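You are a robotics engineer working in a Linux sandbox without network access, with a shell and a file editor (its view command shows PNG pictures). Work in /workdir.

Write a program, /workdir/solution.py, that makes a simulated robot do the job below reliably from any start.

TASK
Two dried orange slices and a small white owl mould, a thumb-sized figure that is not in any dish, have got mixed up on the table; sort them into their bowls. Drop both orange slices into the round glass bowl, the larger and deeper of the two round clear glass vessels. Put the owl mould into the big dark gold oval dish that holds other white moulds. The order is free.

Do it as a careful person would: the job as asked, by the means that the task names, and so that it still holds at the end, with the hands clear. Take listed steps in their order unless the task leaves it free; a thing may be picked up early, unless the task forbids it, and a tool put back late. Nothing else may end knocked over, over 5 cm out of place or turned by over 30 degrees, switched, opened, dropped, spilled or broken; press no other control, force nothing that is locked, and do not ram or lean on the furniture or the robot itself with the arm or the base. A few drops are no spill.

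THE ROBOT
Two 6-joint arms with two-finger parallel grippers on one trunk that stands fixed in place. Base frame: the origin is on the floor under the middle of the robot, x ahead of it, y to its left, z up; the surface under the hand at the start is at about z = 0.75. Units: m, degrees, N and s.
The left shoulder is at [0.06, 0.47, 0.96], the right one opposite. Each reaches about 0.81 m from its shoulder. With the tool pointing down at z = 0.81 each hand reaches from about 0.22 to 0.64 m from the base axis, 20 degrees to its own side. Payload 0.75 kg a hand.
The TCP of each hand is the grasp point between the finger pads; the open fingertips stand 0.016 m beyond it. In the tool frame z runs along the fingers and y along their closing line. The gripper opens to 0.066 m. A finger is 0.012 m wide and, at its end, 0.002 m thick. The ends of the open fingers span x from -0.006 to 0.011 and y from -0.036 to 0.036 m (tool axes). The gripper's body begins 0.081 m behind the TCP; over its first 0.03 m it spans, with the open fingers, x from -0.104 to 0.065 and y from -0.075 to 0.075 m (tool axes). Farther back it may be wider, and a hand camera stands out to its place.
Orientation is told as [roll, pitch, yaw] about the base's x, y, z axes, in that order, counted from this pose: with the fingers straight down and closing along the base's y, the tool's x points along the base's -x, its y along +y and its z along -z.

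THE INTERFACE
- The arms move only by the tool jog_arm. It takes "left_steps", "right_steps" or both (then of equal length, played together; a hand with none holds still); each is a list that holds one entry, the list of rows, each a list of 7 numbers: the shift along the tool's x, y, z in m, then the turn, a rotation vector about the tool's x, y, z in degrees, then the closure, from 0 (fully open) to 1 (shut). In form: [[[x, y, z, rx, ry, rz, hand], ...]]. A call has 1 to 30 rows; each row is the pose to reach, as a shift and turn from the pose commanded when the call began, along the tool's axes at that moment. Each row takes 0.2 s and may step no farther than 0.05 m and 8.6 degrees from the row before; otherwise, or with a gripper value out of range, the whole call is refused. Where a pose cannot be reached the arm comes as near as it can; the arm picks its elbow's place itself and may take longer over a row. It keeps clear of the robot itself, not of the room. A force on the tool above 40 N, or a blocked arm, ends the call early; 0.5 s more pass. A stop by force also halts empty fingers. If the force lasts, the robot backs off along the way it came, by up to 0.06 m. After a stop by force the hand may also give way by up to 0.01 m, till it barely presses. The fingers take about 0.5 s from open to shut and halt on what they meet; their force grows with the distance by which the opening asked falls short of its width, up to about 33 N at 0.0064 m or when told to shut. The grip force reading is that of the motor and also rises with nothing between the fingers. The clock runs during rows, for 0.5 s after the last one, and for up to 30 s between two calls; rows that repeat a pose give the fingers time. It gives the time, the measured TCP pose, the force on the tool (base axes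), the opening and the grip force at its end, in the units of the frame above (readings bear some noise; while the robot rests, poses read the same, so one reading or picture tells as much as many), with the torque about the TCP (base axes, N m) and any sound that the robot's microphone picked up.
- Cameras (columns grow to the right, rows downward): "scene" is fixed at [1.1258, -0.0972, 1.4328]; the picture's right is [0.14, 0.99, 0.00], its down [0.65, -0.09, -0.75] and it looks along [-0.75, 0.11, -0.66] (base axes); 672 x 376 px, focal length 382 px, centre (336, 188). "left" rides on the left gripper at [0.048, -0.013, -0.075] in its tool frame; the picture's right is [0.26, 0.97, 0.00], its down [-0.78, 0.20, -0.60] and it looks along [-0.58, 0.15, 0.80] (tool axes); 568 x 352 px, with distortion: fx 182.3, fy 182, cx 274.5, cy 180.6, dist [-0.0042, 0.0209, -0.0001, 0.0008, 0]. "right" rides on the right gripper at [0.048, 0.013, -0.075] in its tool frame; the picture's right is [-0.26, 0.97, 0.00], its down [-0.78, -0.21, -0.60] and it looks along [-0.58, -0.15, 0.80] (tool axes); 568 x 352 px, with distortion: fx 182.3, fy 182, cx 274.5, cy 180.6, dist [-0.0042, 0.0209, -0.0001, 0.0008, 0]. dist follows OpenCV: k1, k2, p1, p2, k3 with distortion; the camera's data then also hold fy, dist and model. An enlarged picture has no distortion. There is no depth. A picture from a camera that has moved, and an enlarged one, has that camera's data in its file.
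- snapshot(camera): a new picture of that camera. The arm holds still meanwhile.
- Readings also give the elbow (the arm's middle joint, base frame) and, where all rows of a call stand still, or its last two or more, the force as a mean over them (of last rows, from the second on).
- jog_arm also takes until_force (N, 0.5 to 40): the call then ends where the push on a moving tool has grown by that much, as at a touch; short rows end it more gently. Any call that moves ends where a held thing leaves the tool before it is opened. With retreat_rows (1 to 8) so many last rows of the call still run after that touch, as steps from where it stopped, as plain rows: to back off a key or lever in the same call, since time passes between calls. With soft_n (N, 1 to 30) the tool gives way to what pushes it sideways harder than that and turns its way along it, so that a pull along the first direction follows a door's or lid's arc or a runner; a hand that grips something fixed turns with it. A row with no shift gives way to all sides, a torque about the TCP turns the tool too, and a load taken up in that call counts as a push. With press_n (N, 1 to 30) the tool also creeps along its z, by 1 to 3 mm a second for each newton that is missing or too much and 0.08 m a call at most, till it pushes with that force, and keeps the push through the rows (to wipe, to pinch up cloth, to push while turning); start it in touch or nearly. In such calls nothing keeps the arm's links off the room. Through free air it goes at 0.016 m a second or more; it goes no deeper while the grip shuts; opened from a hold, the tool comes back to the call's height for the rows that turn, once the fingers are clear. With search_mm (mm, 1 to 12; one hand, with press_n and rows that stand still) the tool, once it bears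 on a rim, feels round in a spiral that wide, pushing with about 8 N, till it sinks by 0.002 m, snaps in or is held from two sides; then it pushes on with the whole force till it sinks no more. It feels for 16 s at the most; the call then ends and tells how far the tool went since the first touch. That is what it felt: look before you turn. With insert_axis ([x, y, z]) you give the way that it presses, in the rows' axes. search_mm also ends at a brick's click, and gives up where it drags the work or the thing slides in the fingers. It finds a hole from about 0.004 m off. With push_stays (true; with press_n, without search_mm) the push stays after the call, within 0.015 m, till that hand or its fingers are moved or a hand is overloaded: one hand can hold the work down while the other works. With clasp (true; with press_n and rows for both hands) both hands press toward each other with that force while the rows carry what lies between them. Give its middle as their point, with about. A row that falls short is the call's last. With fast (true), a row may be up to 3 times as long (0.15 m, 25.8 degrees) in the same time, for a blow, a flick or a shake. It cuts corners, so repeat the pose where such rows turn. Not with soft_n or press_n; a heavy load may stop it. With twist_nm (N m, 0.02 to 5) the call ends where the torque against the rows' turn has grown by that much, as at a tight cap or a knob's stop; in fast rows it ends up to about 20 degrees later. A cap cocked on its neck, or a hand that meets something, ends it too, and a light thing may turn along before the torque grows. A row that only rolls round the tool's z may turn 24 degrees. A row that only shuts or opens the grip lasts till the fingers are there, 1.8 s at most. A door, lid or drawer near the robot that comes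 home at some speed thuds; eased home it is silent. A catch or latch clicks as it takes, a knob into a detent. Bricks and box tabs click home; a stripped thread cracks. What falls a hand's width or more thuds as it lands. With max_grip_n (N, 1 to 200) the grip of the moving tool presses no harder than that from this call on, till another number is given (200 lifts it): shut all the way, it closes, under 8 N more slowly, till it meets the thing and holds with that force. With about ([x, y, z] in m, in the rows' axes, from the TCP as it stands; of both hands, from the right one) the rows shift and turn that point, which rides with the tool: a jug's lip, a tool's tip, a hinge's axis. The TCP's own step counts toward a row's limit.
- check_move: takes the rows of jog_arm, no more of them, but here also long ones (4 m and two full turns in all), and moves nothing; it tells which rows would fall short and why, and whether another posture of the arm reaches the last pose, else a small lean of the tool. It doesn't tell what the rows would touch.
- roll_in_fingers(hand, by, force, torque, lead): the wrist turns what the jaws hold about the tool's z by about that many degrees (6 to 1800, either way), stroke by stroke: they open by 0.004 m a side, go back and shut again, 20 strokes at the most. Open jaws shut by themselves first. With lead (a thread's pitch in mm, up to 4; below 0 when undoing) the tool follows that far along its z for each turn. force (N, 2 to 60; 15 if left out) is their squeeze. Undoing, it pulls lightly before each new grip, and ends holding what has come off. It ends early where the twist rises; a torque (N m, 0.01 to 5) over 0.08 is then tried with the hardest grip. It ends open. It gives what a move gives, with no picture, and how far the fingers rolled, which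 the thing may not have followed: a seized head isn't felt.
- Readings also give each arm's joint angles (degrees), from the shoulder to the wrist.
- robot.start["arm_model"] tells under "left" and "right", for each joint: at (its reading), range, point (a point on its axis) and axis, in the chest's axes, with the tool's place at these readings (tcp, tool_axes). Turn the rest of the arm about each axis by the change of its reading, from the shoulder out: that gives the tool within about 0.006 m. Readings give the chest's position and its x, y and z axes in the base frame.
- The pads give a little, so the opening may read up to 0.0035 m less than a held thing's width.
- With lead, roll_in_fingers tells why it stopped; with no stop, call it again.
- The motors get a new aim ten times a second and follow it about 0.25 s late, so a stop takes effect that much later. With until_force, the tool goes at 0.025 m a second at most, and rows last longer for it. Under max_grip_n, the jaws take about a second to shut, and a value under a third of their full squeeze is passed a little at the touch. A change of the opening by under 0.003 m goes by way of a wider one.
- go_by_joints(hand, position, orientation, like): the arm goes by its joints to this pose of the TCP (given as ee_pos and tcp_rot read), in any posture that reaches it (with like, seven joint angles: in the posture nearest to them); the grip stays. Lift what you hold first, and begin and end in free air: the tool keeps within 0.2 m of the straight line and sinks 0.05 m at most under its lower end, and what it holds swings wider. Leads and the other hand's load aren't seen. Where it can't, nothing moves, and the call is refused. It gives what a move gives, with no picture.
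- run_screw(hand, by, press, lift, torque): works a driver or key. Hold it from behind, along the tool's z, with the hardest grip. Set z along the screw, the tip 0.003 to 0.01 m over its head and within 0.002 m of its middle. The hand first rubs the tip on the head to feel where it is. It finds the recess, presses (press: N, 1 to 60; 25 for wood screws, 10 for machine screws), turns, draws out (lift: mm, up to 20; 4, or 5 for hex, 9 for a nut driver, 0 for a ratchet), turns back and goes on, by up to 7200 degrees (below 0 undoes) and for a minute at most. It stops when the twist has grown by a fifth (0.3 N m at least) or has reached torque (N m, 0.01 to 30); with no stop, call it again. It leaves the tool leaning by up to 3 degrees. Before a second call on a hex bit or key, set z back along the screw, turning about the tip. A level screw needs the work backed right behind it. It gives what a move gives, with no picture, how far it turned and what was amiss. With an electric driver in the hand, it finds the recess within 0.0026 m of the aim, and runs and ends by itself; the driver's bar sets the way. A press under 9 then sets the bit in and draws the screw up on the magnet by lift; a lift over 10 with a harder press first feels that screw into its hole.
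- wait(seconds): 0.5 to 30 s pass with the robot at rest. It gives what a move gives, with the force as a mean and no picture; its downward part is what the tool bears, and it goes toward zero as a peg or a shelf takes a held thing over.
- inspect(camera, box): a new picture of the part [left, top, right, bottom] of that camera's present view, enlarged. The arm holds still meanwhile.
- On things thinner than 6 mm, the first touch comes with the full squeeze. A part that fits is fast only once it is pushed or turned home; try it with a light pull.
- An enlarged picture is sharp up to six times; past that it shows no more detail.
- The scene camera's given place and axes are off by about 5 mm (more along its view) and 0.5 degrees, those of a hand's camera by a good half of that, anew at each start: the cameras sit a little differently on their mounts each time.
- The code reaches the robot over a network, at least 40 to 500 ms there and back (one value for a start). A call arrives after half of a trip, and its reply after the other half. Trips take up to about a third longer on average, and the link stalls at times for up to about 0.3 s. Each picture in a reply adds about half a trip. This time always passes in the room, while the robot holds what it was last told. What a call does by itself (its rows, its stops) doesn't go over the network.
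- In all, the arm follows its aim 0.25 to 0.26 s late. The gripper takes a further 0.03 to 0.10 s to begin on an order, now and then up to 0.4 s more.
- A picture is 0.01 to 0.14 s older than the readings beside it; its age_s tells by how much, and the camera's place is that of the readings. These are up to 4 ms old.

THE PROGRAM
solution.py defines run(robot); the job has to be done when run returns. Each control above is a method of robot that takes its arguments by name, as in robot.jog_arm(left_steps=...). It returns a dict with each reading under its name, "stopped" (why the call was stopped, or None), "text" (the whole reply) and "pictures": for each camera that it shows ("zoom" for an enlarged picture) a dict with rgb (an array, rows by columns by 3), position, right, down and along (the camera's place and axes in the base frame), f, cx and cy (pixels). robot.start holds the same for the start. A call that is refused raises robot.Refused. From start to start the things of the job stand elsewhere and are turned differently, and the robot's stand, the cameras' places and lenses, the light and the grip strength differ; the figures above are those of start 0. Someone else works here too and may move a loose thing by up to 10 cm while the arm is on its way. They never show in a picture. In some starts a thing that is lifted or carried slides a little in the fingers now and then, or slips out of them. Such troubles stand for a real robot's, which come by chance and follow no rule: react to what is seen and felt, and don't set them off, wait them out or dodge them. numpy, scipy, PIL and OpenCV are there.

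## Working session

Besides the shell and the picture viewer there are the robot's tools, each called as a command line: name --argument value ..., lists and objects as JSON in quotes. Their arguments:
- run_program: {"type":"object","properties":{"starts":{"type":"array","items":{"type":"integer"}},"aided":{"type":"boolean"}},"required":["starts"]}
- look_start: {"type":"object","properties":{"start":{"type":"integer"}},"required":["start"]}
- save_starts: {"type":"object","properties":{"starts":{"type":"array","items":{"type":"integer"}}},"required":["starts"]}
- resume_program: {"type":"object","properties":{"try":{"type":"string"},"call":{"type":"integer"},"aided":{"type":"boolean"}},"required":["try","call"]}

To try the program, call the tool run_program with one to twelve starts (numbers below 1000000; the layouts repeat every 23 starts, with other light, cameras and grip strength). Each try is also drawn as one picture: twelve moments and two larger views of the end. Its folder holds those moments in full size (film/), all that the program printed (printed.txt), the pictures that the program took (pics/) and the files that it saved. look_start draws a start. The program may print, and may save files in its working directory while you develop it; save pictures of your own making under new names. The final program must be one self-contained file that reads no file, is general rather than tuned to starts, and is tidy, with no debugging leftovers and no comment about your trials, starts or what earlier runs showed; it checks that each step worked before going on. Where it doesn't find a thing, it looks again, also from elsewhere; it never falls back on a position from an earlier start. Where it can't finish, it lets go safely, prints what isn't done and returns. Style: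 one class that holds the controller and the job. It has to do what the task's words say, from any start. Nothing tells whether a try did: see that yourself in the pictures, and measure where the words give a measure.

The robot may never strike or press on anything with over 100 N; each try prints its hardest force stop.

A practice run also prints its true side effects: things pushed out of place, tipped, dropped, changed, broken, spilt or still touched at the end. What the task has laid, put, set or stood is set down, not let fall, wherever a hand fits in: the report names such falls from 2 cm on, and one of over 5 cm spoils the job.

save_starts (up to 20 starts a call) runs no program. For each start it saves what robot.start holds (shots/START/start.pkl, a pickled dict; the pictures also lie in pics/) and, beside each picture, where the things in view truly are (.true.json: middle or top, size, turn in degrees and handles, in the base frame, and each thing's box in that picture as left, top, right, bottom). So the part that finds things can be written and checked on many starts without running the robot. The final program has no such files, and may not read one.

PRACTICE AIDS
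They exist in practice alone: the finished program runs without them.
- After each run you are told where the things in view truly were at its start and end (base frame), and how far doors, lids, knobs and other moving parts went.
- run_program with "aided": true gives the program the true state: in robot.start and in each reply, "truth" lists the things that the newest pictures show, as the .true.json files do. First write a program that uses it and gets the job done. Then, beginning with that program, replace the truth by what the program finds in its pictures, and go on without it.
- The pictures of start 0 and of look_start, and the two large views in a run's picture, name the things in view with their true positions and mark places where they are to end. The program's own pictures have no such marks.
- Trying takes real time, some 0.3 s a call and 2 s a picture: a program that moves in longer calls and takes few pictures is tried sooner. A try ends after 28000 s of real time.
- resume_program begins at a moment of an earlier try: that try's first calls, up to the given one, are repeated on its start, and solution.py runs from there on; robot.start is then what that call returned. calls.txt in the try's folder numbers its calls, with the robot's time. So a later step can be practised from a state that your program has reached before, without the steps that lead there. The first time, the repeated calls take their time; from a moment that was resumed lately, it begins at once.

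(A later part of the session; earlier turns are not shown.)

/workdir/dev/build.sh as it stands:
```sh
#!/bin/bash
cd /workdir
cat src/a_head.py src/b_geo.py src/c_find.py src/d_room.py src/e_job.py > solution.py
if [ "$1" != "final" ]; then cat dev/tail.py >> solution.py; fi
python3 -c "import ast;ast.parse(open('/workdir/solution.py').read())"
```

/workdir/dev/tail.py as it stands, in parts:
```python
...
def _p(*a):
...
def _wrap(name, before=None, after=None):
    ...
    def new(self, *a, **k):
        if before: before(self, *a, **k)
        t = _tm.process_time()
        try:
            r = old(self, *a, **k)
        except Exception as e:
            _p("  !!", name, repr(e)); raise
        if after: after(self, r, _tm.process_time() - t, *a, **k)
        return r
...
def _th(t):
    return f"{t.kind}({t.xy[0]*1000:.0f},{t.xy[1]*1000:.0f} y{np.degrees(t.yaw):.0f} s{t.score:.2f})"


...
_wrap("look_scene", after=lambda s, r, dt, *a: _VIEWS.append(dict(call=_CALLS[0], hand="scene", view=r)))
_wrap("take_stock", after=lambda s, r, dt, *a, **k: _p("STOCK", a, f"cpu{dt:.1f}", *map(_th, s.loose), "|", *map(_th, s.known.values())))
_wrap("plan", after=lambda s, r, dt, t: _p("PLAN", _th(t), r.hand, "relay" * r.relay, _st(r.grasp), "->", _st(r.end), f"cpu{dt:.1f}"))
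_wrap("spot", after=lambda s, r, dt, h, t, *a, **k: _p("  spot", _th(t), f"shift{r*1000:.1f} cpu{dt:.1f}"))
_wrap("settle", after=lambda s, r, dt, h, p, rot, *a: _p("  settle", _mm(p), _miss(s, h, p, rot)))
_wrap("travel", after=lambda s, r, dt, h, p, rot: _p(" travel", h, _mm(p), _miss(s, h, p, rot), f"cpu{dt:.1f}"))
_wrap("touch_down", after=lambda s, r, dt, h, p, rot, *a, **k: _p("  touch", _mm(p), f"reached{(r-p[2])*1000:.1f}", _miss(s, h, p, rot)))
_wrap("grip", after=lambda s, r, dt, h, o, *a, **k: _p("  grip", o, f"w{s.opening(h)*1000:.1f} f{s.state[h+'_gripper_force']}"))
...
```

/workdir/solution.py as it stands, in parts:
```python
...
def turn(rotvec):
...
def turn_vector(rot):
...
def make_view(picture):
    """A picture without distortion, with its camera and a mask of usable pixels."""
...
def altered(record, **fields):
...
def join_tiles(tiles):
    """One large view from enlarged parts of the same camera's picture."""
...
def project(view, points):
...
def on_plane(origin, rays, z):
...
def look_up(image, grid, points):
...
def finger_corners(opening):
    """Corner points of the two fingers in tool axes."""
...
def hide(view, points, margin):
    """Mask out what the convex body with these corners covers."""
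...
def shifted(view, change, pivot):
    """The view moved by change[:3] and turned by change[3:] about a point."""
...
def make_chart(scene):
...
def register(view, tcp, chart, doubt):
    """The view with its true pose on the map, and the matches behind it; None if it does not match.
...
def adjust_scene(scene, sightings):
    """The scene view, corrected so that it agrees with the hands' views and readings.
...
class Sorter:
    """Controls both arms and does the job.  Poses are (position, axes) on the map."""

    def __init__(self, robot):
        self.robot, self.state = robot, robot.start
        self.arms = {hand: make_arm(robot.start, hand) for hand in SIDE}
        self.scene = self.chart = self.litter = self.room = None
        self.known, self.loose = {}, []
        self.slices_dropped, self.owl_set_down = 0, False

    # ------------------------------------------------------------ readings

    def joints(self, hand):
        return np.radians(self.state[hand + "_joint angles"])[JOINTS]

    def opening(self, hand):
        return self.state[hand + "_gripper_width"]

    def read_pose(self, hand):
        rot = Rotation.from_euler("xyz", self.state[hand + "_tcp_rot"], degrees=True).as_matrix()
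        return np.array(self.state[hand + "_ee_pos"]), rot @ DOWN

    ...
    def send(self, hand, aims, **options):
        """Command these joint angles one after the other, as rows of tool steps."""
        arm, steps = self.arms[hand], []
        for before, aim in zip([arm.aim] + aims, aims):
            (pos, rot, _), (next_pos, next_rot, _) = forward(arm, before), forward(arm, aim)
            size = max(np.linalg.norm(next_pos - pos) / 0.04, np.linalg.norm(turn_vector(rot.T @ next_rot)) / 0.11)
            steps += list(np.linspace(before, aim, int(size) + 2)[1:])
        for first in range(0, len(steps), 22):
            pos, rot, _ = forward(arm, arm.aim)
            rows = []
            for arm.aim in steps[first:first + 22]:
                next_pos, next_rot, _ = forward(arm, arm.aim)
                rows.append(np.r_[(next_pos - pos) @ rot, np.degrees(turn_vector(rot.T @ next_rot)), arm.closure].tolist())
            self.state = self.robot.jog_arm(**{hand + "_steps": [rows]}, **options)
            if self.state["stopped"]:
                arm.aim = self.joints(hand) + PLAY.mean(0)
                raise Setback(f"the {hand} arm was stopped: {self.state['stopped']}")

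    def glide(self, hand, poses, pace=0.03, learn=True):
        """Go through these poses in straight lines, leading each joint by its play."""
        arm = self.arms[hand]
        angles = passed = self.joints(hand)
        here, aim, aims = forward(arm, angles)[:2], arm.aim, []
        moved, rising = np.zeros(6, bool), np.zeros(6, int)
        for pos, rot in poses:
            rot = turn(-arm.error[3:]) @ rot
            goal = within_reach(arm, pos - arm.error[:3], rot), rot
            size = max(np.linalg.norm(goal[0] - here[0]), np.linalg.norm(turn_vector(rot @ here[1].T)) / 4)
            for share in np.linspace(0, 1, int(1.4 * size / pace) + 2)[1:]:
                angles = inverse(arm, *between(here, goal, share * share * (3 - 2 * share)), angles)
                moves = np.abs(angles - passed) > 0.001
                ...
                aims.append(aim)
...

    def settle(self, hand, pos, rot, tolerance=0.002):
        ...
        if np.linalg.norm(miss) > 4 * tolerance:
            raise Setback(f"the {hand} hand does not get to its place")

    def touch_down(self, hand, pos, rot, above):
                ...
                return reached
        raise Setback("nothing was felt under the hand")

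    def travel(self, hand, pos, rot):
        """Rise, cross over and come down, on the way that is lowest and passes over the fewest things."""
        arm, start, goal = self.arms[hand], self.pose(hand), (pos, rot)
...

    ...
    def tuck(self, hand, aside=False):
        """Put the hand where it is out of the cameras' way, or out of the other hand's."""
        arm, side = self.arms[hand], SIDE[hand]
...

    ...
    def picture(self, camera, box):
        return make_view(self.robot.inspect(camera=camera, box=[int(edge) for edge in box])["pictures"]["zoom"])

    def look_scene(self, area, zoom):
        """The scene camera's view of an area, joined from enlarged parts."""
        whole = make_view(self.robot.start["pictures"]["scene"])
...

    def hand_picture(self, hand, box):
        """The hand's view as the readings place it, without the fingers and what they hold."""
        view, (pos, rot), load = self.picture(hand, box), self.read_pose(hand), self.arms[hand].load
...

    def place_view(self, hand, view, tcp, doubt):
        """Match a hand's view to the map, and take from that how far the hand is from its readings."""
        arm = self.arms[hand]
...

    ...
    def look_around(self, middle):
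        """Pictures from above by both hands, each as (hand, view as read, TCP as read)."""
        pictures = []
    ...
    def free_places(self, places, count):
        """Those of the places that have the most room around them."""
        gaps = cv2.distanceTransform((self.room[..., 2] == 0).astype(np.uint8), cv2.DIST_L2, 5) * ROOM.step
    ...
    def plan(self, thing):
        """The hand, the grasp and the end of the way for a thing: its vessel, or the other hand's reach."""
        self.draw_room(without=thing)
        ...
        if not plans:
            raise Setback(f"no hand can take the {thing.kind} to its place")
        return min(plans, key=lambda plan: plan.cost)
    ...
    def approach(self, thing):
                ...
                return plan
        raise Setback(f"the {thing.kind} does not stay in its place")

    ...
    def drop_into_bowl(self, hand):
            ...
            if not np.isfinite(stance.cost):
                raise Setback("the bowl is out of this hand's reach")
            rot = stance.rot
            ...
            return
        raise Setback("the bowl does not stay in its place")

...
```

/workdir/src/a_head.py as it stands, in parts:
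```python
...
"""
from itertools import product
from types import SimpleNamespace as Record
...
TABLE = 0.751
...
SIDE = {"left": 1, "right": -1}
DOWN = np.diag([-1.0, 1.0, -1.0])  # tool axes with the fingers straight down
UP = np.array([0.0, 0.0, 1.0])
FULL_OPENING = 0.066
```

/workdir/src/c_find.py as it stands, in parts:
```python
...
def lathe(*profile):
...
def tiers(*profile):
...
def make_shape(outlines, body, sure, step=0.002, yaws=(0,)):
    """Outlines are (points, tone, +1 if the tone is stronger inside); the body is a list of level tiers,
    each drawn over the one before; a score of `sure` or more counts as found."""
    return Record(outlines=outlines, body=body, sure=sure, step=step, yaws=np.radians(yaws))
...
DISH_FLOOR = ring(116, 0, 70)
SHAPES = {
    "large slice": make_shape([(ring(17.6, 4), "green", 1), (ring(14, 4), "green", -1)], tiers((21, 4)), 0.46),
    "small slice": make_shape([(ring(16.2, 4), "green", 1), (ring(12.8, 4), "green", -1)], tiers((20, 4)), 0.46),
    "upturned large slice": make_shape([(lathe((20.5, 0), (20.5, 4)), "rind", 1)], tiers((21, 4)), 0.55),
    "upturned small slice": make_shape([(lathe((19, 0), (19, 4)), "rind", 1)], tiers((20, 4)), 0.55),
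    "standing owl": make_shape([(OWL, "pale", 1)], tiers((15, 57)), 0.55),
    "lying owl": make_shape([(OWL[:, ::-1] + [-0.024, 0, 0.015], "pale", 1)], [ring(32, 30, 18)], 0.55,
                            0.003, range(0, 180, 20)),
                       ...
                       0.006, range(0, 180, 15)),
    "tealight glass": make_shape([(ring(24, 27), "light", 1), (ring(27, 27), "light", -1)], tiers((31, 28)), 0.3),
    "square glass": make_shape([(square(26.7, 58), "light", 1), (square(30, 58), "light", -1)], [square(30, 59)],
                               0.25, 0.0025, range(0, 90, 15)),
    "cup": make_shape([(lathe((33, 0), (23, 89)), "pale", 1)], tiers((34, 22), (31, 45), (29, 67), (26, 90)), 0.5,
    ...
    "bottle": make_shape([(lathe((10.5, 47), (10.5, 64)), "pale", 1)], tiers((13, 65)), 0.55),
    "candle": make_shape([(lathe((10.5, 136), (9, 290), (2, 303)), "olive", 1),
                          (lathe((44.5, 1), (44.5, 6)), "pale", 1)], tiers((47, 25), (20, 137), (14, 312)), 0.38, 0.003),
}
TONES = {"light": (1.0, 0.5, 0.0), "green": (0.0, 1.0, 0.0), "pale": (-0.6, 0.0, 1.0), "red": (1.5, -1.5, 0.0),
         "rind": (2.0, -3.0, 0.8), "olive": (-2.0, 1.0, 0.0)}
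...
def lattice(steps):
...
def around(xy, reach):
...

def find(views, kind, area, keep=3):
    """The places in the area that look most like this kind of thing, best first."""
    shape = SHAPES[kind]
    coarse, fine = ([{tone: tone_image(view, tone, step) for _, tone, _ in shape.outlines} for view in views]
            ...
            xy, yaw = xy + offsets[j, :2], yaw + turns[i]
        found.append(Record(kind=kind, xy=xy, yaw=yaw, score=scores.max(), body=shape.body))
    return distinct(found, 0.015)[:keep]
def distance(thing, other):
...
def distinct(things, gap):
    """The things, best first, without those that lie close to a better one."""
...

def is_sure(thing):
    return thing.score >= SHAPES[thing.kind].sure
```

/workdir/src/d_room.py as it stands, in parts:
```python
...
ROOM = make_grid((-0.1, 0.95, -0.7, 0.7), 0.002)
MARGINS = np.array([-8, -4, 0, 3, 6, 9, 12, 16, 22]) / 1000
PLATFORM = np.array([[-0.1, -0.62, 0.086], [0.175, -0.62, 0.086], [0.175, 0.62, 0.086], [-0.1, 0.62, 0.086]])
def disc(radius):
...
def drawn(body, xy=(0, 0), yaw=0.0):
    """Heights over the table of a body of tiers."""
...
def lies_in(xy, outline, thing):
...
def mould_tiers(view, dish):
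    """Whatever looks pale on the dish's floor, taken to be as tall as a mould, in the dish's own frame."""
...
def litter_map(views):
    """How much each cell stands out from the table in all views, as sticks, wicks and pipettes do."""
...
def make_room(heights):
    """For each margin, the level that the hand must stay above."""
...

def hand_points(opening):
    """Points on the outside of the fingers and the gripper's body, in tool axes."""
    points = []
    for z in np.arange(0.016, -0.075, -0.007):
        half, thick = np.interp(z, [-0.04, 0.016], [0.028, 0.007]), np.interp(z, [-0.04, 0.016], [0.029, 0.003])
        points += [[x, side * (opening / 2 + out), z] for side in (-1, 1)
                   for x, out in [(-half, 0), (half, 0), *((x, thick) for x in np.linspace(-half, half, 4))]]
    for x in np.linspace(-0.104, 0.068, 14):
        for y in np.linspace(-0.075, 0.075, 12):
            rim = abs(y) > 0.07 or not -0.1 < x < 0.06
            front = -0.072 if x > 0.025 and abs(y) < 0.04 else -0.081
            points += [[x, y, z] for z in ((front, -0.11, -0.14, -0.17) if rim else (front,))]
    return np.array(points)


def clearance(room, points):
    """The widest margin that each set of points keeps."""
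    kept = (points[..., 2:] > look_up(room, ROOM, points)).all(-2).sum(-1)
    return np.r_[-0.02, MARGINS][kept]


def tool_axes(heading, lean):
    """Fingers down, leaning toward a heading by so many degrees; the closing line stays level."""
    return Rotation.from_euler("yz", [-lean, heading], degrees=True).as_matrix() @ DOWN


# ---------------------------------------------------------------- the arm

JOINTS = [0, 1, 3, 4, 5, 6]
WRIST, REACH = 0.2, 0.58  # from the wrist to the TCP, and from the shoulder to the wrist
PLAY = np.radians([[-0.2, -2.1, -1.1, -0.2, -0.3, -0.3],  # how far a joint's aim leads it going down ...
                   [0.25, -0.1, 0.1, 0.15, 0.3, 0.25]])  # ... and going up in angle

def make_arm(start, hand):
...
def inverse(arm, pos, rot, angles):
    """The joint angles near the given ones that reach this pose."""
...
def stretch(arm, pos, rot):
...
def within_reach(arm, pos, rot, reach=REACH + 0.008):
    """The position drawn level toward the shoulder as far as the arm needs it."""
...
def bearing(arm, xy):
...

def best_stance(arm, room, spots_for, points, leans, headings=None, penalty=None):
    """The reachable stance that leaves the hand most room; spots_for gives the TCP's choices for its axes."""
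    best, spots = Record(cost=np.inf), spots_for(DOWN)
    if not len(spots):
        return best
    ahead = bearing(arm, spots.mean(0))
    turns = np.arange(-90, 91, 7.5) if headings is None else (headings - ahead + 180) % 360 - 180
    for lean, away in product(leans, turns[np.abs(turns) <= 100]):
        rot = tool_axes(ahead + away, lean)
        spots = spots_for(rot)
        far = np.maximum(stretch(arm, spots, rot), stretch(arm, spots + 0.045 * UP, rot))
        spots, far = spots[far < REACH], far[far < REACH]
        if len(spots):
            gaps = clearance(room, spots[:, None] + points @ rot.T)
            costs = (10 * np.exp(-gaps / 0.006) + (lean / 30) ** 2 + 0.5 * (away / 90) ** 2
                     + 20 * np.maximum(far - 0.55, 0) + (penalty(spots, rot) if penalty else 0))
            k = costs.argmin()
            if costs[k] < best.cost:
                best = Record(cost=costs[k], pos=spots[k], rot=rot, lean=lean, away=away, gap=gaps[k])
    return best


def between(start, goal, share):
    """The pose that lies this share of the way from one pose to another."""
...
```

```bash
cd /workdir && cp -r src dev/src_v1 && python3 - <<'EOF'
p='src/c_find.py'; s=open(p).read()
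s=s.replace('''each drawn over the one before; a score of `sure` or more counts as found."""''','''each drawn over the one before; `sure` is the fit that scores 1, from which on a thing counts as found."""''')
s=s.replace('tiers((21, 4)), 0.55)','tiers((21, 4)), 0.6)').replace('tiers((20, 4)), 0.55)','tiers((20, 4)), 0.6)')
s=s.replace('''                               0.25, 0.0025, range(0, 90, 15)),''','''                               0.35, 0.0025, range(0, 90, 15)),''')
s=s.replace('''    "candle": make_shape([(lathe((10.5, 136), (9, 290), (2, 303)), "olive", 1),
                          (lathe((44.5, 1), (44.5, 6)), "pale", 1)], tiers((47, 25), (20, 137), (14, 312)), 0.38, 0.003),
''','''    "candle": make_shape([(lathe((10.5, 136), (9, 290), (2, 303)), "olive", 1),
                          (lathe((44.5, 1), (44.5, 6)), "pale", 1)],
                         tiers((47, 25), (20, 137), (14, 312)), 0.38, 0.003),
''')
s=s.replace('''def find(views, kind, area, keep=3):
    """The places in the area that look most like this kind of thing, best first."""
    shape = SHAPES[kind]''','''def find(views, name, area, keep=3):
    """The places in the area that look most like the shape of this name, best first."""
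    shape = SHAPES[name]''')
s=s.replace('''        found.append(Record(kind=kind, xy=xy, yaw=yaw, score=scores.max(), body=shape.body))''','''        found.append(Record(name=name, kind=name.split()[-1], xy=xy, yaw=yaw, score=scores.max() / shape.sure,
                            body=shape.body))''')
s=s[:s.index('\n\ndef is_sure')]
s+='''

def find_any(views, names, area):
    return distinct([thing for name in names for thing in find(views, name, area, 4)], 0.025)
'''
open(p,'w').write(s)

p='src/d_room.py'; s=open(p).read()
old=s[s.index('def hand_points'):s.index('def clearance')]
new='''def hand_points(opening):
    """Points on the outside of the fingers and the gripper's body, in tool axes."""
    points = []
    for z in np.arange(0.016, -0.075, -0.007):
        half, thick = np.interp(z, [-0.04, 0.016], [0.028, 0.007]), np.interp(z, [-0.04, 0.016], [0.029, 0.003])
        points += [[x, side * (opening / 2 + out), z] for side in (-1, 1)
                   for x, out in [(-half, 0), (half, 0), *((x, thick) for x in np.linspace(-half, half, 4))]]
    for x, y in product(np.linspace(-0.104, 0.068, 14), np.linspace(-0.075, 0.075, 12)):
        rim = abs(y) > 0.07 or not -0.1 < x < 0.06
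        front = -0.072 if x > 0.025 and abs(y) < 0.04 else -0.081
        points += [[x, y, z] for z in ((front, -0.11, -0.14, -0.17) if rim else (front,))]
    return np.array(points)


def grasp_place(thing, places, rot, floor=TABLE):
    """Where the TCP is when it holds a thing that rests at one of these places.

    A slice is held by the very ends of the fingers, with their lower corners on the floor."""
    feet = np.insert(places, 2, floor, axis=-1)
    if thing.kind == "owl":
        return feet + (0.027 if thing.name == "standing owl" else 0.021) * UP
    tilt = rot[2, 0]
    return feet + np.append(-rot[:2] @ [-0.006 * tilt, 0, 0.016], 0.006 * abs(tilt) - 0.016 * rot[2, 2])


def held_points(thing, lean):
    """Points on the foot and the top of a thing that was grasped with this lean, in tool axes."""
    rot, tier = tool_axes(0, lean), thing.body[0][::2]
    return (np.r_[tier * [1, 1, 0], tier] - grasp_place(thing, np.zeros(2), rot, 0)) @ rot


'''
s=s.replace(old,new)
old=s[s.index('def best_stance'):s.index('def between')]
new='''def best_stance(arm, room, spots_for, points, leans, headings=None, penalty=None):
    """The reachable stance that leaves the hand most room; spots_for gives the TCP's choices for its axes."""
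    best, spots = Record(cost=np.inf), spots_for(DOWN)
    if not len(spots):
        return best
    ahead = bearing(arm, spots.mean(0))
    turns = np.arange(-90, 91, 7.5) if headings is None else (headings - ahead + 180) % 360 - 180
    for lean, away in product(leans, turns[np.abs(turns) <= 100]):
        rot = tool_axes(ahead + away, lean)
        spots = spots_for(rot)
        far = np.maximum(stretch(arm, spots, rot), stretch(arm, spots + 0.045 * UP, rot))
        spots, far = spots[far < REACH], far[far < REACH]
        if len(spots):
            gaps = clearance(room, spots[:, None] + points @ rot.T)
            costs = (10 * np.exp(-gaps / 0.006) + (lean / 30) ** 2 + 0.5 * (away / 90) ** 2
                     + 20 * np.maximum(far - 0.55, 0) + (penalty(spots, rot) if penalty else 0))
            k = costs.argmin()
            if costs[k] < best.cost and gaps[k] >= MARGINS[0]:
                best = Record(cost=costs[k], pos=spots[k], rot=rot, lean=lean, gap=gaps[k])
    return best


'''
s=s.replace(old,new)
s=s.replace('MARGINS = np.array([-8, -4, 0, 3, 6, 9, 12, 16, 22]) / 1000','MARGINS = np.array([-4, 0, 3, 6, 9, 12, 16, 22]) / 1000')
open(p,'w').write(s)
EOF
cat > src/e_job.py <<'EOF'


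# ---------------------------------------------------------------- the controller and the job

WORK = (0.17, 0.80, -0.45, 0.45)  # where things are looked for
OBSTACLES = ("cup", "bottle", "square glass", "tealight glass")
LOOKS = {"owl": ("standing owl", "lying owl"),
         "slice": ("large slice", "small slice", "upturned large slice", "upturned small slice")}
VESSELS = {"owl": "dish", "slice": "bowl"}
GRASPS = {  # opening before the grasp, opening asked for, range of the held width, squeeze, heights of the looks
    "owl": Record(opening=0.052, shut=0.015, widths=(0.022, 0.036), force=15, looks=(0.06, 0.048)),
    "slice": Record(opening=0.054, shut=0.028, widths=(0.0295, 0.042), force=5, looks=(0.045, 0.016)),
}
LEANS = (-10, 0, 6, 12, 18, 24, 30, 35)
FAR_BOX, NEAR_BOX = (132, 0, 416, 176), (62, 0, 488, 264)  # parts of a hand's picture
RIM = TABLE + 0.072  # of the bowl
RELEASE = 0.014  # how far the fingers open to let go
ROUNDS = 16


class Sorter:
    """Controls both arms and does the job.

    Poses are (position, axes) on the map.  A step that has not worked raises RuntimeError."""

    def __init__(self, robot):
        self.robot, self.state = robot, robot.start
        self.arms = {hand: make_arm(robot.start, hand) for hand in SIDE}
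        self.scene = self.chart = self.litter = self.room = None
        self.known, self.loose, self.moulds, self.empty_places = {}, [], [], []
        self.wanted, self.lifted = {"owl": 1, "slice": 2}, set()

    # ------------------------------------------------------------ readings

    def joints(self, hand):
        return np.radians(self.state[hand + "_joint angles"])[JOINTS]

    def opening(self, hand):
        return self.state[hand + "_gripper_width"]

    def read_pose(self, hand):
        rot = Rotation.from_euler("xyz", self.state[hand + "_tcp_rot"], degrees=True).as_matrix()
        return np.array(self.state[hand + "_ee_pos"]), rot @ DOWN

    def pose(self, hand):
        (pos, rot), error = self.read_pose(hand), self.arms[hand].error
        return pos + error[:3], turn(error[3:]) @ rot

    def holds(self, hand):
        load = self.arms[hand].load
        return bool(load) and load.grasp.widths[0] < self.opening(hand) < load.grasp.widths[1]

    def check_hold(self, hand):
        if not self.holds(hand):
            raise RuntimeError(f"the {self.arms[hand].load.thing.kind} is not between the fingers")

    # ------------------------------------------------------------ moving

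    def send(self, hand, aims, **options):
        """Command these joint angles one after the other, as rows of tool steps."""
        arm, steps = self.arms[hand], []
        for before, aim in zip([arm.aim] + aims, aims):
            (pos, rot, _), (next_pos, next_rot, _) = forward(arm, before), forward(arm, aim)
            size = max(np.linalg.norm(next_pos - pos) / 0.04, np.linalg.norm(turn_vector(rot.T @ next_rot)) / 0.11)
            steps += list(np.linspace(before, aim, int(size) + 2)[1:])
        for part in np.array_split(steps, len(steps) // 30 + 1):
            pos, rot, _ = forward(arm, arm.aim)
            rows = [np.r_[(next_pos - pos) @ rot, np.degrees(turn_vector(rot.T @ next_rot)), arm.closure].tolist()
                    for next_pos, next_rot, _ in (forward(arm, aim) for aim in part)]
            self.state = self.robot.jog_arm(**{hand + "_steps": [rows]}, **options)
            arm.aim = self.joints(hand) + arm.lead.mean(0) if self.state["stopped"] else part[-1]
            if self.state["stopped"]:
                raise RuntimeError(f"the {hand} arm was stopped: {self.state['stopped']}")

    def glide(self, hand, poses, pace=0.03, learn=True):
        """Go through these poses in straight lines, leading each joint by its play."""
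        arm = self.arms[hand]
        angles = passed = self.joints(hand)
        here, aim, aims = forward(arm, angles)[:2], arm.aim, []
        moved, rising = np.zeros(6, bool), np.zeros(6, int)
        for pos, rot in poses:
            rot = turn(-arm.error[3:]) @ rot
            goal = within_reach(arm, pos - arm.error[:3], rot), rot
            size = max(np.linalg.norm(goal[0] - here[0]), np.linalg.norm(turn_vector(rot @ here[1].T)) / 4)
            for share in np.linspace(0, 1, int(1.4 * size / pace) + 2)[1:]:
                angles = inverse(arm, *between(here, goal, share * share * (3 - 2 * share)), angles)
                moves = np.abs(angles - passed) > 0.001
                moved, rising = moved | moves, np.where(moves, angles > passed, rising)
                aim, passed = np.where(moves, (angles + arm.lead[rising, range(6)], angles), (aim, passed))
                aims.append(aim)
            here = goal
        self.send(hand, aims + [aim] * 2)
        if learn:
            lead = np.clip(aim - self.joints(hand), *(PLAY[rising, range(6)] + [[-0.025], [0.025]]))
            arm.lead[rising[moved], moved.nonzero()[0]] = lead[moved]

    def settle(self, hand, pos, rot, tolerance=0.002):
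        """Go straight to a pose and correct what the hand then lacks."""
        for _ in range(4):
            self.glide(hand, [(pos, rot)], pace=0.015)
            miss = self.pose(hand)[0] - pos
            if np.hypot(*miss[:2]) < tolerance and abs(miss[2]) < 2 * tolerance:
                return
        if np.linalg.norm(miss) > 4 * tolerance:
            raise RuntimeError(f"the {hand} hand does not get to its place")

    def touch_down(self, hand, pos, rot, leeway):
        """Sink toward a pose until the hand stays behind its aim, at most the leeway above it, and ease the push."""
        arm = self.arms[hand]
        self.glide(hand, [(pos + leeway * UP, rot)], pace=0.01)
        last = self.pose(hand)[0][2]
        for level in np.arange(last - 0.003, pos[2] - 0.024, -0.0025):
            self.glide(hand, [(np.append(pos[:2], level), rot)], learn=False)
            reached = self.pose(hand)[0][2]
            if reached - level > 0.0045 and last - reached < 0.0015 and reached < pos[2] + leeway:
                here, axes, _ = forward(arm, self.joints(hand))
                return self.send(hand, [inverse(arm, here - 0.002 * UP, axes, self.joints(hand)) + arm.lead.mean(0)])
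            if reached - level > 0.012:
                raise RuntimeError("something is in the way under the hand")
            last = reached
        raise RuntimeError("nothing was felt under the hand")

    def travel(self, hand, pos, rot):
        """Rise, cross over and come down, on the way that is lowest and passes over the fewest things."""
        arm, start, goal = self.arms[hand], self.pose(hand), (pos, rot)
        points = np.concatenate([hand_points(self.opening(hand))] + ([arm.load.points] if arm.load else []))
        middle, half_turned = between(start, goal, 0.5)
        outward = (middle - arm.shoulder) * [1, 1, 0]
        if half_turned[:, 0] @ outward > 0.5 * np.linalg.norm(outward):
            half_turned = turn(np.pi * UP) @ half_turned
        ways = []
        for detour in (0, 0.12, -0.12, 0.25, -0.25, 0.4, -0.4):
            via = middle + detour * np.cross(UP, pos - start[0]), half_turned
            if detour and (via[0][0] < min(start[0][0], pos[0]) or stretch(arm, *via) > REACH):
                continue
            way = [between(*ends, share) for ends in ((start, via), (via, goal)) for share in np.linspace(0, 1, 12)]
            hull = np.array([place + points @ axes.T for place, axes in way])
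            lifts = (np.maximum(look_up(self.room[..., -1], ROOM, hull), TABLE + 0.02) - hull[..., 2]).max(1)
            level = max([place[2] + lift for (place, _), lift in zip(way, lifts) if lift > 0], default=TABLE)
            over = np.mean([look_up(self.room[..., -1], ROOM, place) > 0 for place, _ in way]) if arm.load else 0
            ways.append((level + 0.03 * abs(detour) + 0.15 * over, level, via))
        _, level, via = min(ways, key=lambda way: way[0])
        poses = [(np.append(place[:2], max(place[2], level)), axes) for place, axes in (start, via, goal)]
        self.glide(hand, poses + [goal], pace=0.025 if arm.load else 0.04)
        if arm.load:
            self.check_hold(hand)

    def grip(self, hand, opening, force=200):
        arm = self.arms[hand]
        arm.closure = 1 - min(opening / FULL_OPENING, 1)
        self.send(hand, [arm.aim] * 5, max_grip_n=force)

    def tuck(self, hand, aside=False):
        """Put the hand where it is out of the cameras' way, or out of the other hand's."""
        arm, side = self.arms[hand], SIDE[hand]
        pos = np.array([0.27, 0.52 * side, 1.08] if aside else [0.14, 0.25 * side, 1.06])
        rot = tool_axes(0 if aside else -60 * side, 0)
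        if arm.aim is not None:
            if np.linalg.norm(self.read_pose(hand)[0] - pos) < 0.04:
                return
            self.travel(hand, pos, rot)
        angles = Rotation.from_matrix(rot @ DOWN).as_euler("xyz", degrees=True)
        self.state = self.robot.go_by_joints(hand=hand, position=pos.tolist(), orientation=angles.tolist())
        arm.aim, arm.lead = inverse(arm, pos, rot, self.joints(hand)), PLAY.copy()

    # ------------------------------------------------------------ looking

    def picture(self, camera, box):
        return make_view(self.robot.inspect(camera=camera, box=[int(edge) for edge in box])["pictures"]["zoom"])

    def look_scene(self, area):
        """The scene camera's view of an area, joined from enlarged parts."""
        whole = make_view(self.robot.start["pictures"]["scene"])
        size = np.array(whole.mask.shape[::-1])
        pixels = np.clip(project(whole, list(product(area[:2], area[2:], (TABLE, TABLE + 0.04)))), 0, size)
        part = size / 3
        low = np.minimum(pixels.min(0), size - part)
        high = np.maximum(pixels.max(0) - part, low)
        corners = product(*(np.linspace(a, b, int(n) + 1) for a, b, n in zip(low, high, np.ceil((high - low) / (part - 2)))))
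        view = join_tiles([self.picture("scene", [*corner, *(corner + part)]) for corner in corners])
        return altered(view, pos=self.scene.pos, rot=self.scene.rot) if self.scene else view

    def hand_picture(self, hand, box):
        """The hand's view as the readings place it, without the fingers and what they hold."""
        view, (pos, rot), load = self.picture(hand, box), self.read_pose(hand), self.arms[hand].load
        for part in finger_corners(self.opening(hand)) + ([load.points] if load else []):
            hide(view, pos + part @ rot.T, 0.04)
        return view

    def place_view(self, hand, view, tcp, doubt):
        """Match a hand's view to the map, and take from that how far the hand is from its readings."""
        arm = self.arms[hand]
        guess = shifted(view, arm.error, tcp)
        for wider in sorted({doubt, 0.015}):
            fitted = register(guess, tcp + arm.error[:3], self.chart, wider)
            if fitted:
                arm.error = np.r_[arm.error[:3] + fitted.change[:3], turn_vector(fitted.rot @ view.rot.T)]
                return fitted
        return guess

    def look(self, hand, doubt):
        return self.place_view(hand, self.hand_picture(hand, NEAR_BOX), self.read_pose(hand)[0], doubt)

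    def look_around(self, middle):
        """Pictures from above by both hands, each as (hand, view as read, TCP as read)."""
        pictures = []
        for hand, side in SIDE.items():
            for ahead, aside, heading in ((0.18, 0.16, -25), (0.03, -0.04, -35), (0.0, 0.17, -15)):
                for lean in range(5, 45, 5):
                    rot = tool_axes(heading * side, lean)
                    sight, camera = rot @ [-0.19, 0, 0.98], rot @ [0.048, -0.013 * side, -0.075]
                    pos = on_plane(np.array([middle + ahead, aside * side, TABLE]), sight, 1.05 + camera[2]) - camera
                    if stretch(self.arms[hand], pos, rot) < 0.565:
                        break
                self.travel(hand, pos, rot)
                pictures.append((hand, self.hand_picture(hand, FAR_BOX), self.read_pose(hand)[0]))
            self.tuck(hand)
        return pictures

    # ------------------------------------------------------------ keeping track of the things

    def draw_room(self, without=None):
        things = [thing for thing in [*self.known.values(), *self.loose] if thing is not without]
        bodies = [drawn(thing.body + self.moulds * (thing.kind == "dish"), thing.xy, thing.yaw) for thing in things]
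        self.room = make_room(np.max([drawn([PLATFORM])] + bodies, 0))

    def stands_free(self, thing):
        return not any(lies_in(thing.xy, other.body[0] * 0.85, other) for other in self.known.values())

    def find_again(self, thing, views, reach=0.012):
        """Tell whether the views show a thing within this reach of where it was, and if so, note its place."""
        matches = find_any(views, LOOKS["slice"] if thing.kind == "slice" else [thing.name], around(thing.xy, reach))
        for match in sorted(matches, key=lambda match: distance(match, thing)):
            faint = thing.score >= 1 and match.score > 0.6 and distance(match, thing) < 0.004
            if (faint or match.score >= 1) and (thing.kind not in LOOKS or self.stands_free(match)):
                thing.xy, thing.yaw = match.xy, thing.yaw + (match.yaw - thing.yaw + np.pi / 2) % np.pi - np.pi / 2
                return True
        return False

    def has_moved(self, thing, view=None):
        """Find a thing again in a hand's view, or a vessel with the scene camera; tell whether it has moved."""
        before = thing.xy
        if not (view and self.find_again(thing, [view])):
            view = self.look_scene(around(before, 0.2)) if thing.kind in VESSELS.values() else view
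            if not any(self.find_again(thing, [view], reach) for reach in (0.012, 0.12)):
                self.empty_places.append(before)
                raise RuntimeError(f"the {thing.kind} is not seen where it was")
        return np.linalg.norm(thing.xy - before) > 0.007

    def owl_is_in_dish(self, scene):
        """Whether something pale has joined the moulds in the dish."""
        dish = self.known["dish"]
        now, before = (drawn(moulds, dish.xy, dish.yaw) for moulds in (mould_tiers(scene, dish), self.moulds))
        return ((now > 0) & (cv2.dilate(before, disc(0.006)) == 0)).sum() * ROOM.step ** 2 > 0.0005

    def find_loose(self, views, least):
        """Find what is still to be sorted, taking scores from `least` on; tell whether all of it is seen."""
        if "owl" in self.lifted and "dish" in self.known and self.owl_is_in_dish(views[0]):
            self.wanted["owl"] = 0
        self.loose = []
        for kind in ("owl", "slice") if self.wanted["owl"] else ("slice",):
            matches = [match for match in find_any(views, LOOKS[kind], WORK) if self.stands_free(match)
                       and sum(np.linalg.norm(match.xy - xy) < 0.015 for xy in self.empty_places) < 2]
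            if kind == "slice":
                self.wanted[kind] = max(self.wanted[kind], sum(match.score >= 1 for match in matches[:2]))
            self.loose += [match for match in matches[:self.wanted[kind]] if match.score >= least]
        return len(self.loose) == sum(self.wanted.values())

    def survey(self, scene):
        """Add the hands' views to the scene camera's, correct the map by them, and find all that stands there."""
        self.known["candle"] = find([scene], "candle", WORK)[0]
        self.draw_room()
        slices = [thing.xy[0] for thing in find_any([scene], LOOKS["slice"][:2], WORK) if thing.score >= 1]
        pictures = self.look_around(np.clip(np.mean(slices), 0.27, 0.42) if slices else 0.35)
        if self.scene is None:
            sightings = [(hand, view, tcp, register(view, tcp, self.chart, 0.015)) for hand, view, tcp in pictures]
            self.scene = scene = adjust_scene(scene, [sighting for sighting in sightings if sighting[3]])
            self.chart = make_chart(scene)
            self.known["candle"] = find([scene], "candle", WORK)[0]
        views = [scene] + [self.place_view(*picture, 0.015) for picture in pictures]
        for name in OBSTACLES:
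            self.find_fixture(name, [views], (0.17, 0.77, *WORK[2:]))
        for name in VESSELS.values():
            self.find_fixture(name, [[view] for view in views], WORK)
        self.litter = litter_map(views)
        return views

    def find_fixture(self, name, sets_of_views, area):
        """Find a vessel or an obstacle: where it was, or else anywhere, in one set of views after the other."""
        if name in self.known and self.find_again(self.known[name], sets_of_views[0]):
            return
        self.known.pop(name, None)
        for views in sets_of_views:
            for thing in find(views, name, area, 1):
                if thing.score >= 1:
                    self.known[name] = thing
                    if name == "dish":
                        self.moulds = mould_tiers(sets_of_views[0][0], thing)
                    return

    def take_stock(self, thorough):
        """See how things stand: with the scene camera, and if that leaves a doubt, with the hands' too."""
        for hand in SIDE:
            self.tuck(hand)
        scene = self.look_scene(WORK)
        self.chart = make_chart(scene)
        if thorough or not (all([self.find_again(thing, [scene]) for thing in self.known.values()])
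                            and self.find_loose([scene], 1)):
            self.find_loose(self.survey(scene), 0.75)
        self.draw_room()

    # ------------------------------------------------------------ planning

    def stance_at(self, hand, thing, places, points, leans, headings=None):
        """The best stance for taking this thing from one of these places on the table, or for leaving it there."""
        tips = np.array([[0, -0.03, 0.016], [0, 0.03, 0.016]])
        return best_stance(self.arms[hand], self.room, lambda rot: grasp_place(thing, places, rot), points, leans,
                           headings, lambda spots, rot: look_up(self.litter, ROOM, spots[:, None] + tips @ rot.T).sum(1))

    def free_places(self, places):
        """Those of the places that have the most room around them."""
        gaps = cv2.distanceTransform((self.room[..., 1] == 0).astype(np.uint8), cv2.DIST_L2, 5) * ROOM.step
        gaps = np.minimum(look_up(gaps, ROOM, places), 0.05)
        best = np.argsort(-gaps)[:40]
        return places[best[gaps[best] > 0.018]]

    def plan_bowl(self, hand, thing):
        over_rim = lambda rot: grasp_place(thing, self.known["bowl"].xy[None], rot, RIM + 0.004)
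        points = hand_points(0.046)
        return best_stance(self.arms[hand], self.room, over_rim, points[points[:, 2] < -0.02], LEANS[1:])

    def plan_dish(self, hand, thing, lean):
        dish = self.known["dish"]
        places = lattice(np.arange(-0.1, 0.11, 0.006))[:, :2] + dish.xy
        places = self.free_places(places[[lies_in(xy, DISH_FLOOR, dish) for xy in places]])
        return best_stance(self.arms[hand], self.room, lambda rot: grasp_place(thing, places, rot),
                           np.r_[hand_points(0.03 + RELEASE), held_points(thing, lean)], [lean])

    def plan_relay(self, hand, thing, lean):
        """A clear place on the table, toward the thing's vessel, that both hands reach with ease."""
        toward = self.known[VESSELS[thing.kind]].xy - thing.xy
        places = np.array([thing.xy + share * toward + [ahead, 0]
                           for share, ahead in product(np.linspace(0.1, 0.9, 17), np.linspace(0, 0.1, 6))])
        near = np.linalg.norm(places[:, None] - [arm.shoulder[:2] for arm in self.arms.values()], axis=2).max(1) < 0.61
        clean = look_up(cv2.dilate(self.litter, disc(0.025)), ROOM, places) < 0.9
        points = np.r_[hand_points(GRASPS[thing.kind].opening), held_points(thing, lean)]
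        return self.stance_at(hand, thing, self.free_places(places[near & clean]), points, [lean])

    def plan(self, thing):
        """The hand, the grasp and the end of the way for a thing: its vessel, or the other hand's reach."""
        if VESSELS[thing.kind] not in self.known:
            raise RuntimeError(f"the {VESSELS[thing.kind]} is not found")
        self.draw_room(without=thing)
        headings = np.degrees(thing.yaw) + np.array([-6, 0, 6, 174, 180, 186]) if thing.name == "lying owl" else None
        points, plans = hand_points(GRASPS[thing.kind].opening), []
        for hand in SIDE:
            drop = self.plan_bowl(hand, thing) if thing.kind == "slice" else None
            for lean in LEANS:
                grasp = self.stance_at(hand, thing, thing.xy[None], points, [lean], headings)
                if np.isfinite(grasp.cost):
                    end = drop or self.plan_dish(hand, thing, lean)
                    plans.append(Record(hand=hand, grasp=grasp, end=end, relay=False, cost=grasp.cost + end.cost))
        if min([plan.cost for plan in plans], default=0) > 8:
            for plan in list(plans):
                end = self.plan_relay(plan.hand, thing, plan.grasp.lean)
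                plans.append(altered(plan, end=end, relay=True, cost=plan.grasp.cost + end.cost + 5))
        plans = [plan for plan in plans if np.isfinite(plan.cost)]
        if not plans:
            raise RuntimeError(f"no hand can take the {thing.kind} to its place")
        return min(plans, key=lambda plan: plan.cost)

    # ------------------------------------------------------------ the steps

    def approach(self, thing):
        """Come down over a thing with open fingers, following it if it is moved; give the plan."""
        grasp = GRASPS[thing.kind]
        for _ in range(5):
            plan = self.plan(thing)
            hand, rot = plan.hand, plan.grasp.rot
            for other, side in SIDE.items():
                if other != hand:
                    self.tuck(other, aside=np.linalg.norm(thing.xy - [0.14, 0.25 * side]) < 0.3)
            self.arms[hand].closure = 1 - grasp.opening / FULL_OPENING
            self.draw_room()
            self.travel(hand, plan.grasp.pos - 0.14 * rot[:, 2], rot)
            if self.has_moved(thing, self.look(hand, 0.006)):
                continue
            for move, above in zip((self.travel, self.settle), grasp.looks):
                move(hand, grasp_place(thing, thing.xy, rot) + above * UP, rot)
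                if self.has_moved(thing, self.look(hand, 0.003)):
                    self.rise(hand)
                    break
            else:
                return plan
        raise RuntimeError(f"the {thing.kind} does not stay in its place")

    def pick(self, thing, hand, stance):
        arm, grasp, rot = self.arms[hand], GRASPS[thing.kind], stance.rot
        pos = grasp_place(thing, thing.xy, rot)
        if thing.kind == "slice":
            self.touch_down(hand, pos, rot, 0.009)
        else:
            for above in (0.022, 0.0):
                self.settle(hand, pos + above * UP, rot)
        self.grip(hand, grasp.shut, grasp.force)
        here = self.pose(hand)[0]
        arm.load = Record(thing=thing, grasp=grasp, points=held_points(thing, stance.lean), home=(here, rot),
                          offset=(here - pos) * UP)
        self.check_hold(hand)
        self.loose = [other for other in self.loose if other is not thing]
        self.lifted.add(thing.kind)
        self.draw_room()
        self.glide(hand, [(here + 0.025 * UP, rot)], pace=0.01)
        self.check_hold(hand)

    def rise(self, hand):
        pos, rot = self.pose(hand)
        self.glide(hand, [(pos + 0.07 * UP, rot)], pace=0.015)

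    def let_go(self, hand):
        self.grip(hand, self.opening(hand) + RELEASE)
        self.arms[hand].load = None
        self.rise(hand)

    def set_down(self, hand, pos, rot):
        """Lower what the hand holds until it rests, and leave it there."""
        for above in (0.04, 0.024):
            self.settle(hand, pos + above * UP, rot, 0.003)
        self.check_hold(hand)
        self.touch_down(hand, pos, rot, 0.014)
        self.let_go(hand)

    def put_on_table(self, hand, pos, rot):
        self.travel(hand, pos + 0.05 * UP, rot)
        self.look(hand, 0.006)
        self.set_down(hand, pos, rot)

    def drop_into_bowl(self, hand):
        bowl, load = self.known["bowl"], self.arms[hand].load
        for _ in range(5):
            self.draw_room()
            stance = self.plan_bowl(hand, load.thing)
            if not np.isfinite(stance.cost):
                raise RuntimeError("the bowl is out of this hand's reach")
            rot = stance.rot
            self.travel(hand, stance.pos - 0.08 * rot[:, 2], rot)
            if self.has_moved(bowl, self.look(hand, 0.006)):
                continue
            self.settle(hand, grasp_place(load.thing, bowl.xy, rot, RIM + 0.035), rot, 0.003)
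            if self.has_moved(bowl, self.look(hand, 0.003)):
                continue
            for above in (0.018, 0.004):
                self.settle(hand, grasp_place(load.thing, bowl.xy, rot, RIM + above) + load.offset, rot)
            self.check_hold(hand)
            self.let_go(hand)
            self.wanted["slice"] -= 1
            return
        raise RuntimeError("the bowl does not stay in its place")

    def put_into_dish(self, hand, lean):
        load = self.arms[hand].load
        for _ in range(5):
            self.draw_room()
            stance = self.plan_dish(hand, load.thing, lean)
            if not np.isfinite(stance.cost):
                raise RuntimeError("this hand finds no room in the dish")
            self.travel(hand, stance.pos + 0.055 * UP, stance.rot)
            if not self.has_moved(self.known["dish"]):
                return self.set_down(hand, stance.pos + load.offset, stance.rot)
        raise RuntimeError("the dish does not stay in its place")

    def sort(self, thing):
        plan = self.approach(thing)
        self.pick(thing, plan.hand, plan.grasp)
        if plan.relay:
            self.put_on_table(plan.hand, plan.end.pos + self.arms[plan.hand].load.offset, plan.end.rot)
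        elif thing.kind == "slice":
            self.drop_into_bowl(plan.hand)
        else:
            self.put_into_dish(plan.hand, plan.grasp.lean)

    def recover(self):
        """Put back what a hand still holds, and lift the hands clear of the things."""
        for hand, arm in self.arms.items():
            with suppress(RuntimeError, self.robot.Refused):
                if self.holds(hand):
                    self.put_on_table(hand, *arm.load.home)
            with suppress(RuntimeError, self.robot.Refused):
                if arm.load:
                    self.let_go(hand)
                elif self.pose(hand)[0][2] < TABLE + 0.12:
                    self.rise(hand)
            arm.load = None

    def run(self):
        setbacks = 0
        for count in range(ROUNDS + 1):
            try:
                self.take_stock(thorough=not count or setbacks > 0)
                if not self.loose or count == ROUNDS:
                    break
                self.sort(self.loose[setbacks // 3 % len(self.loose)])
                setbacks = 0
            except (RuntimeError, self.robot.Refused) as setback:
                print("Looking again:", setback)
                setbacks += 1
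                self.recover()
        for kind, count in self.wanted.items():
            if count:
                print(f"Not done: {count} {kind} not seen to go into the {VESSELS[kind]}.")


def run(robot):
    Sorter(robot).run()
EOF
sed -i 's/^from itertools import product/from contextlib import suppress\nfrom itertools import product/' src/a_head.py
python3 - <<'EOF'
p='/workdir/dev/tail.py'; s=open(p).read()
s=s.replace('f"{t.kind}(','f"{t.name.replace(\' \',\'_\')}(')
s=s.replace('''_wrap("spot", after=lambda s, r, dt, h, t, *a, **k: _p("  spot", _th(t), f"shift{r*1000:.1f} cpu{dt:.1f}"))''','''_wrap("has_moved", after=lambda s, r, dt, t, *a, **k: _p("  spot", _th(t), "MOVED" * bool(r), _LAST[0]))
_LAST = [None]; _fa = find_any


def find_any(*a):
    r = _fa(*a); _LAST[0] = " ".join(_th(t) for t in r[:3]); return r


_wrap("survey", before=lambda s, *a: _p("SURVEY"))
_wrap("find_again", after=lambda s, r, dt, t, *a: r or _p("  unseen", _th(t), _LAST[0]))
_wrap("owl_is_in_dish", after=lambda s, r, dt, *a: r or _p("  owl not in dish"))
_wrap("rise", after=lambda s, r, dt, *a: 0)''')
s=s.replace('''f"reached{(r-p[2])*1000:.1f}", ''','')
s=s.replace('''_p("STOCK", a, f"cpu{dt:.1f}", *map(_th, s.loose), "|", *map(_th, s.known.values())))''','''_p("STOCK", s.wanted, *map(_th, s.loose), "|", *map(_th, s.known.values())))''')
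s=s.replace('''_p("  !!", name, repr(e)); raise''','''_p("  !!", name, repr(e), [s.opening(h) for s in _ME for h in SIDE]); raise''')
open(p,'w').write(s)
EOF
dev/build.sh; awk 'length>120{print FILENAME": "FNR": "length}' src/*.py; python3 -m pyflakes solution.py 2>&1 | head
```

```text
src/e_job.py: 179: 125
src/e_job.py: 318: 121
python3.13: No module named pyflakes
```

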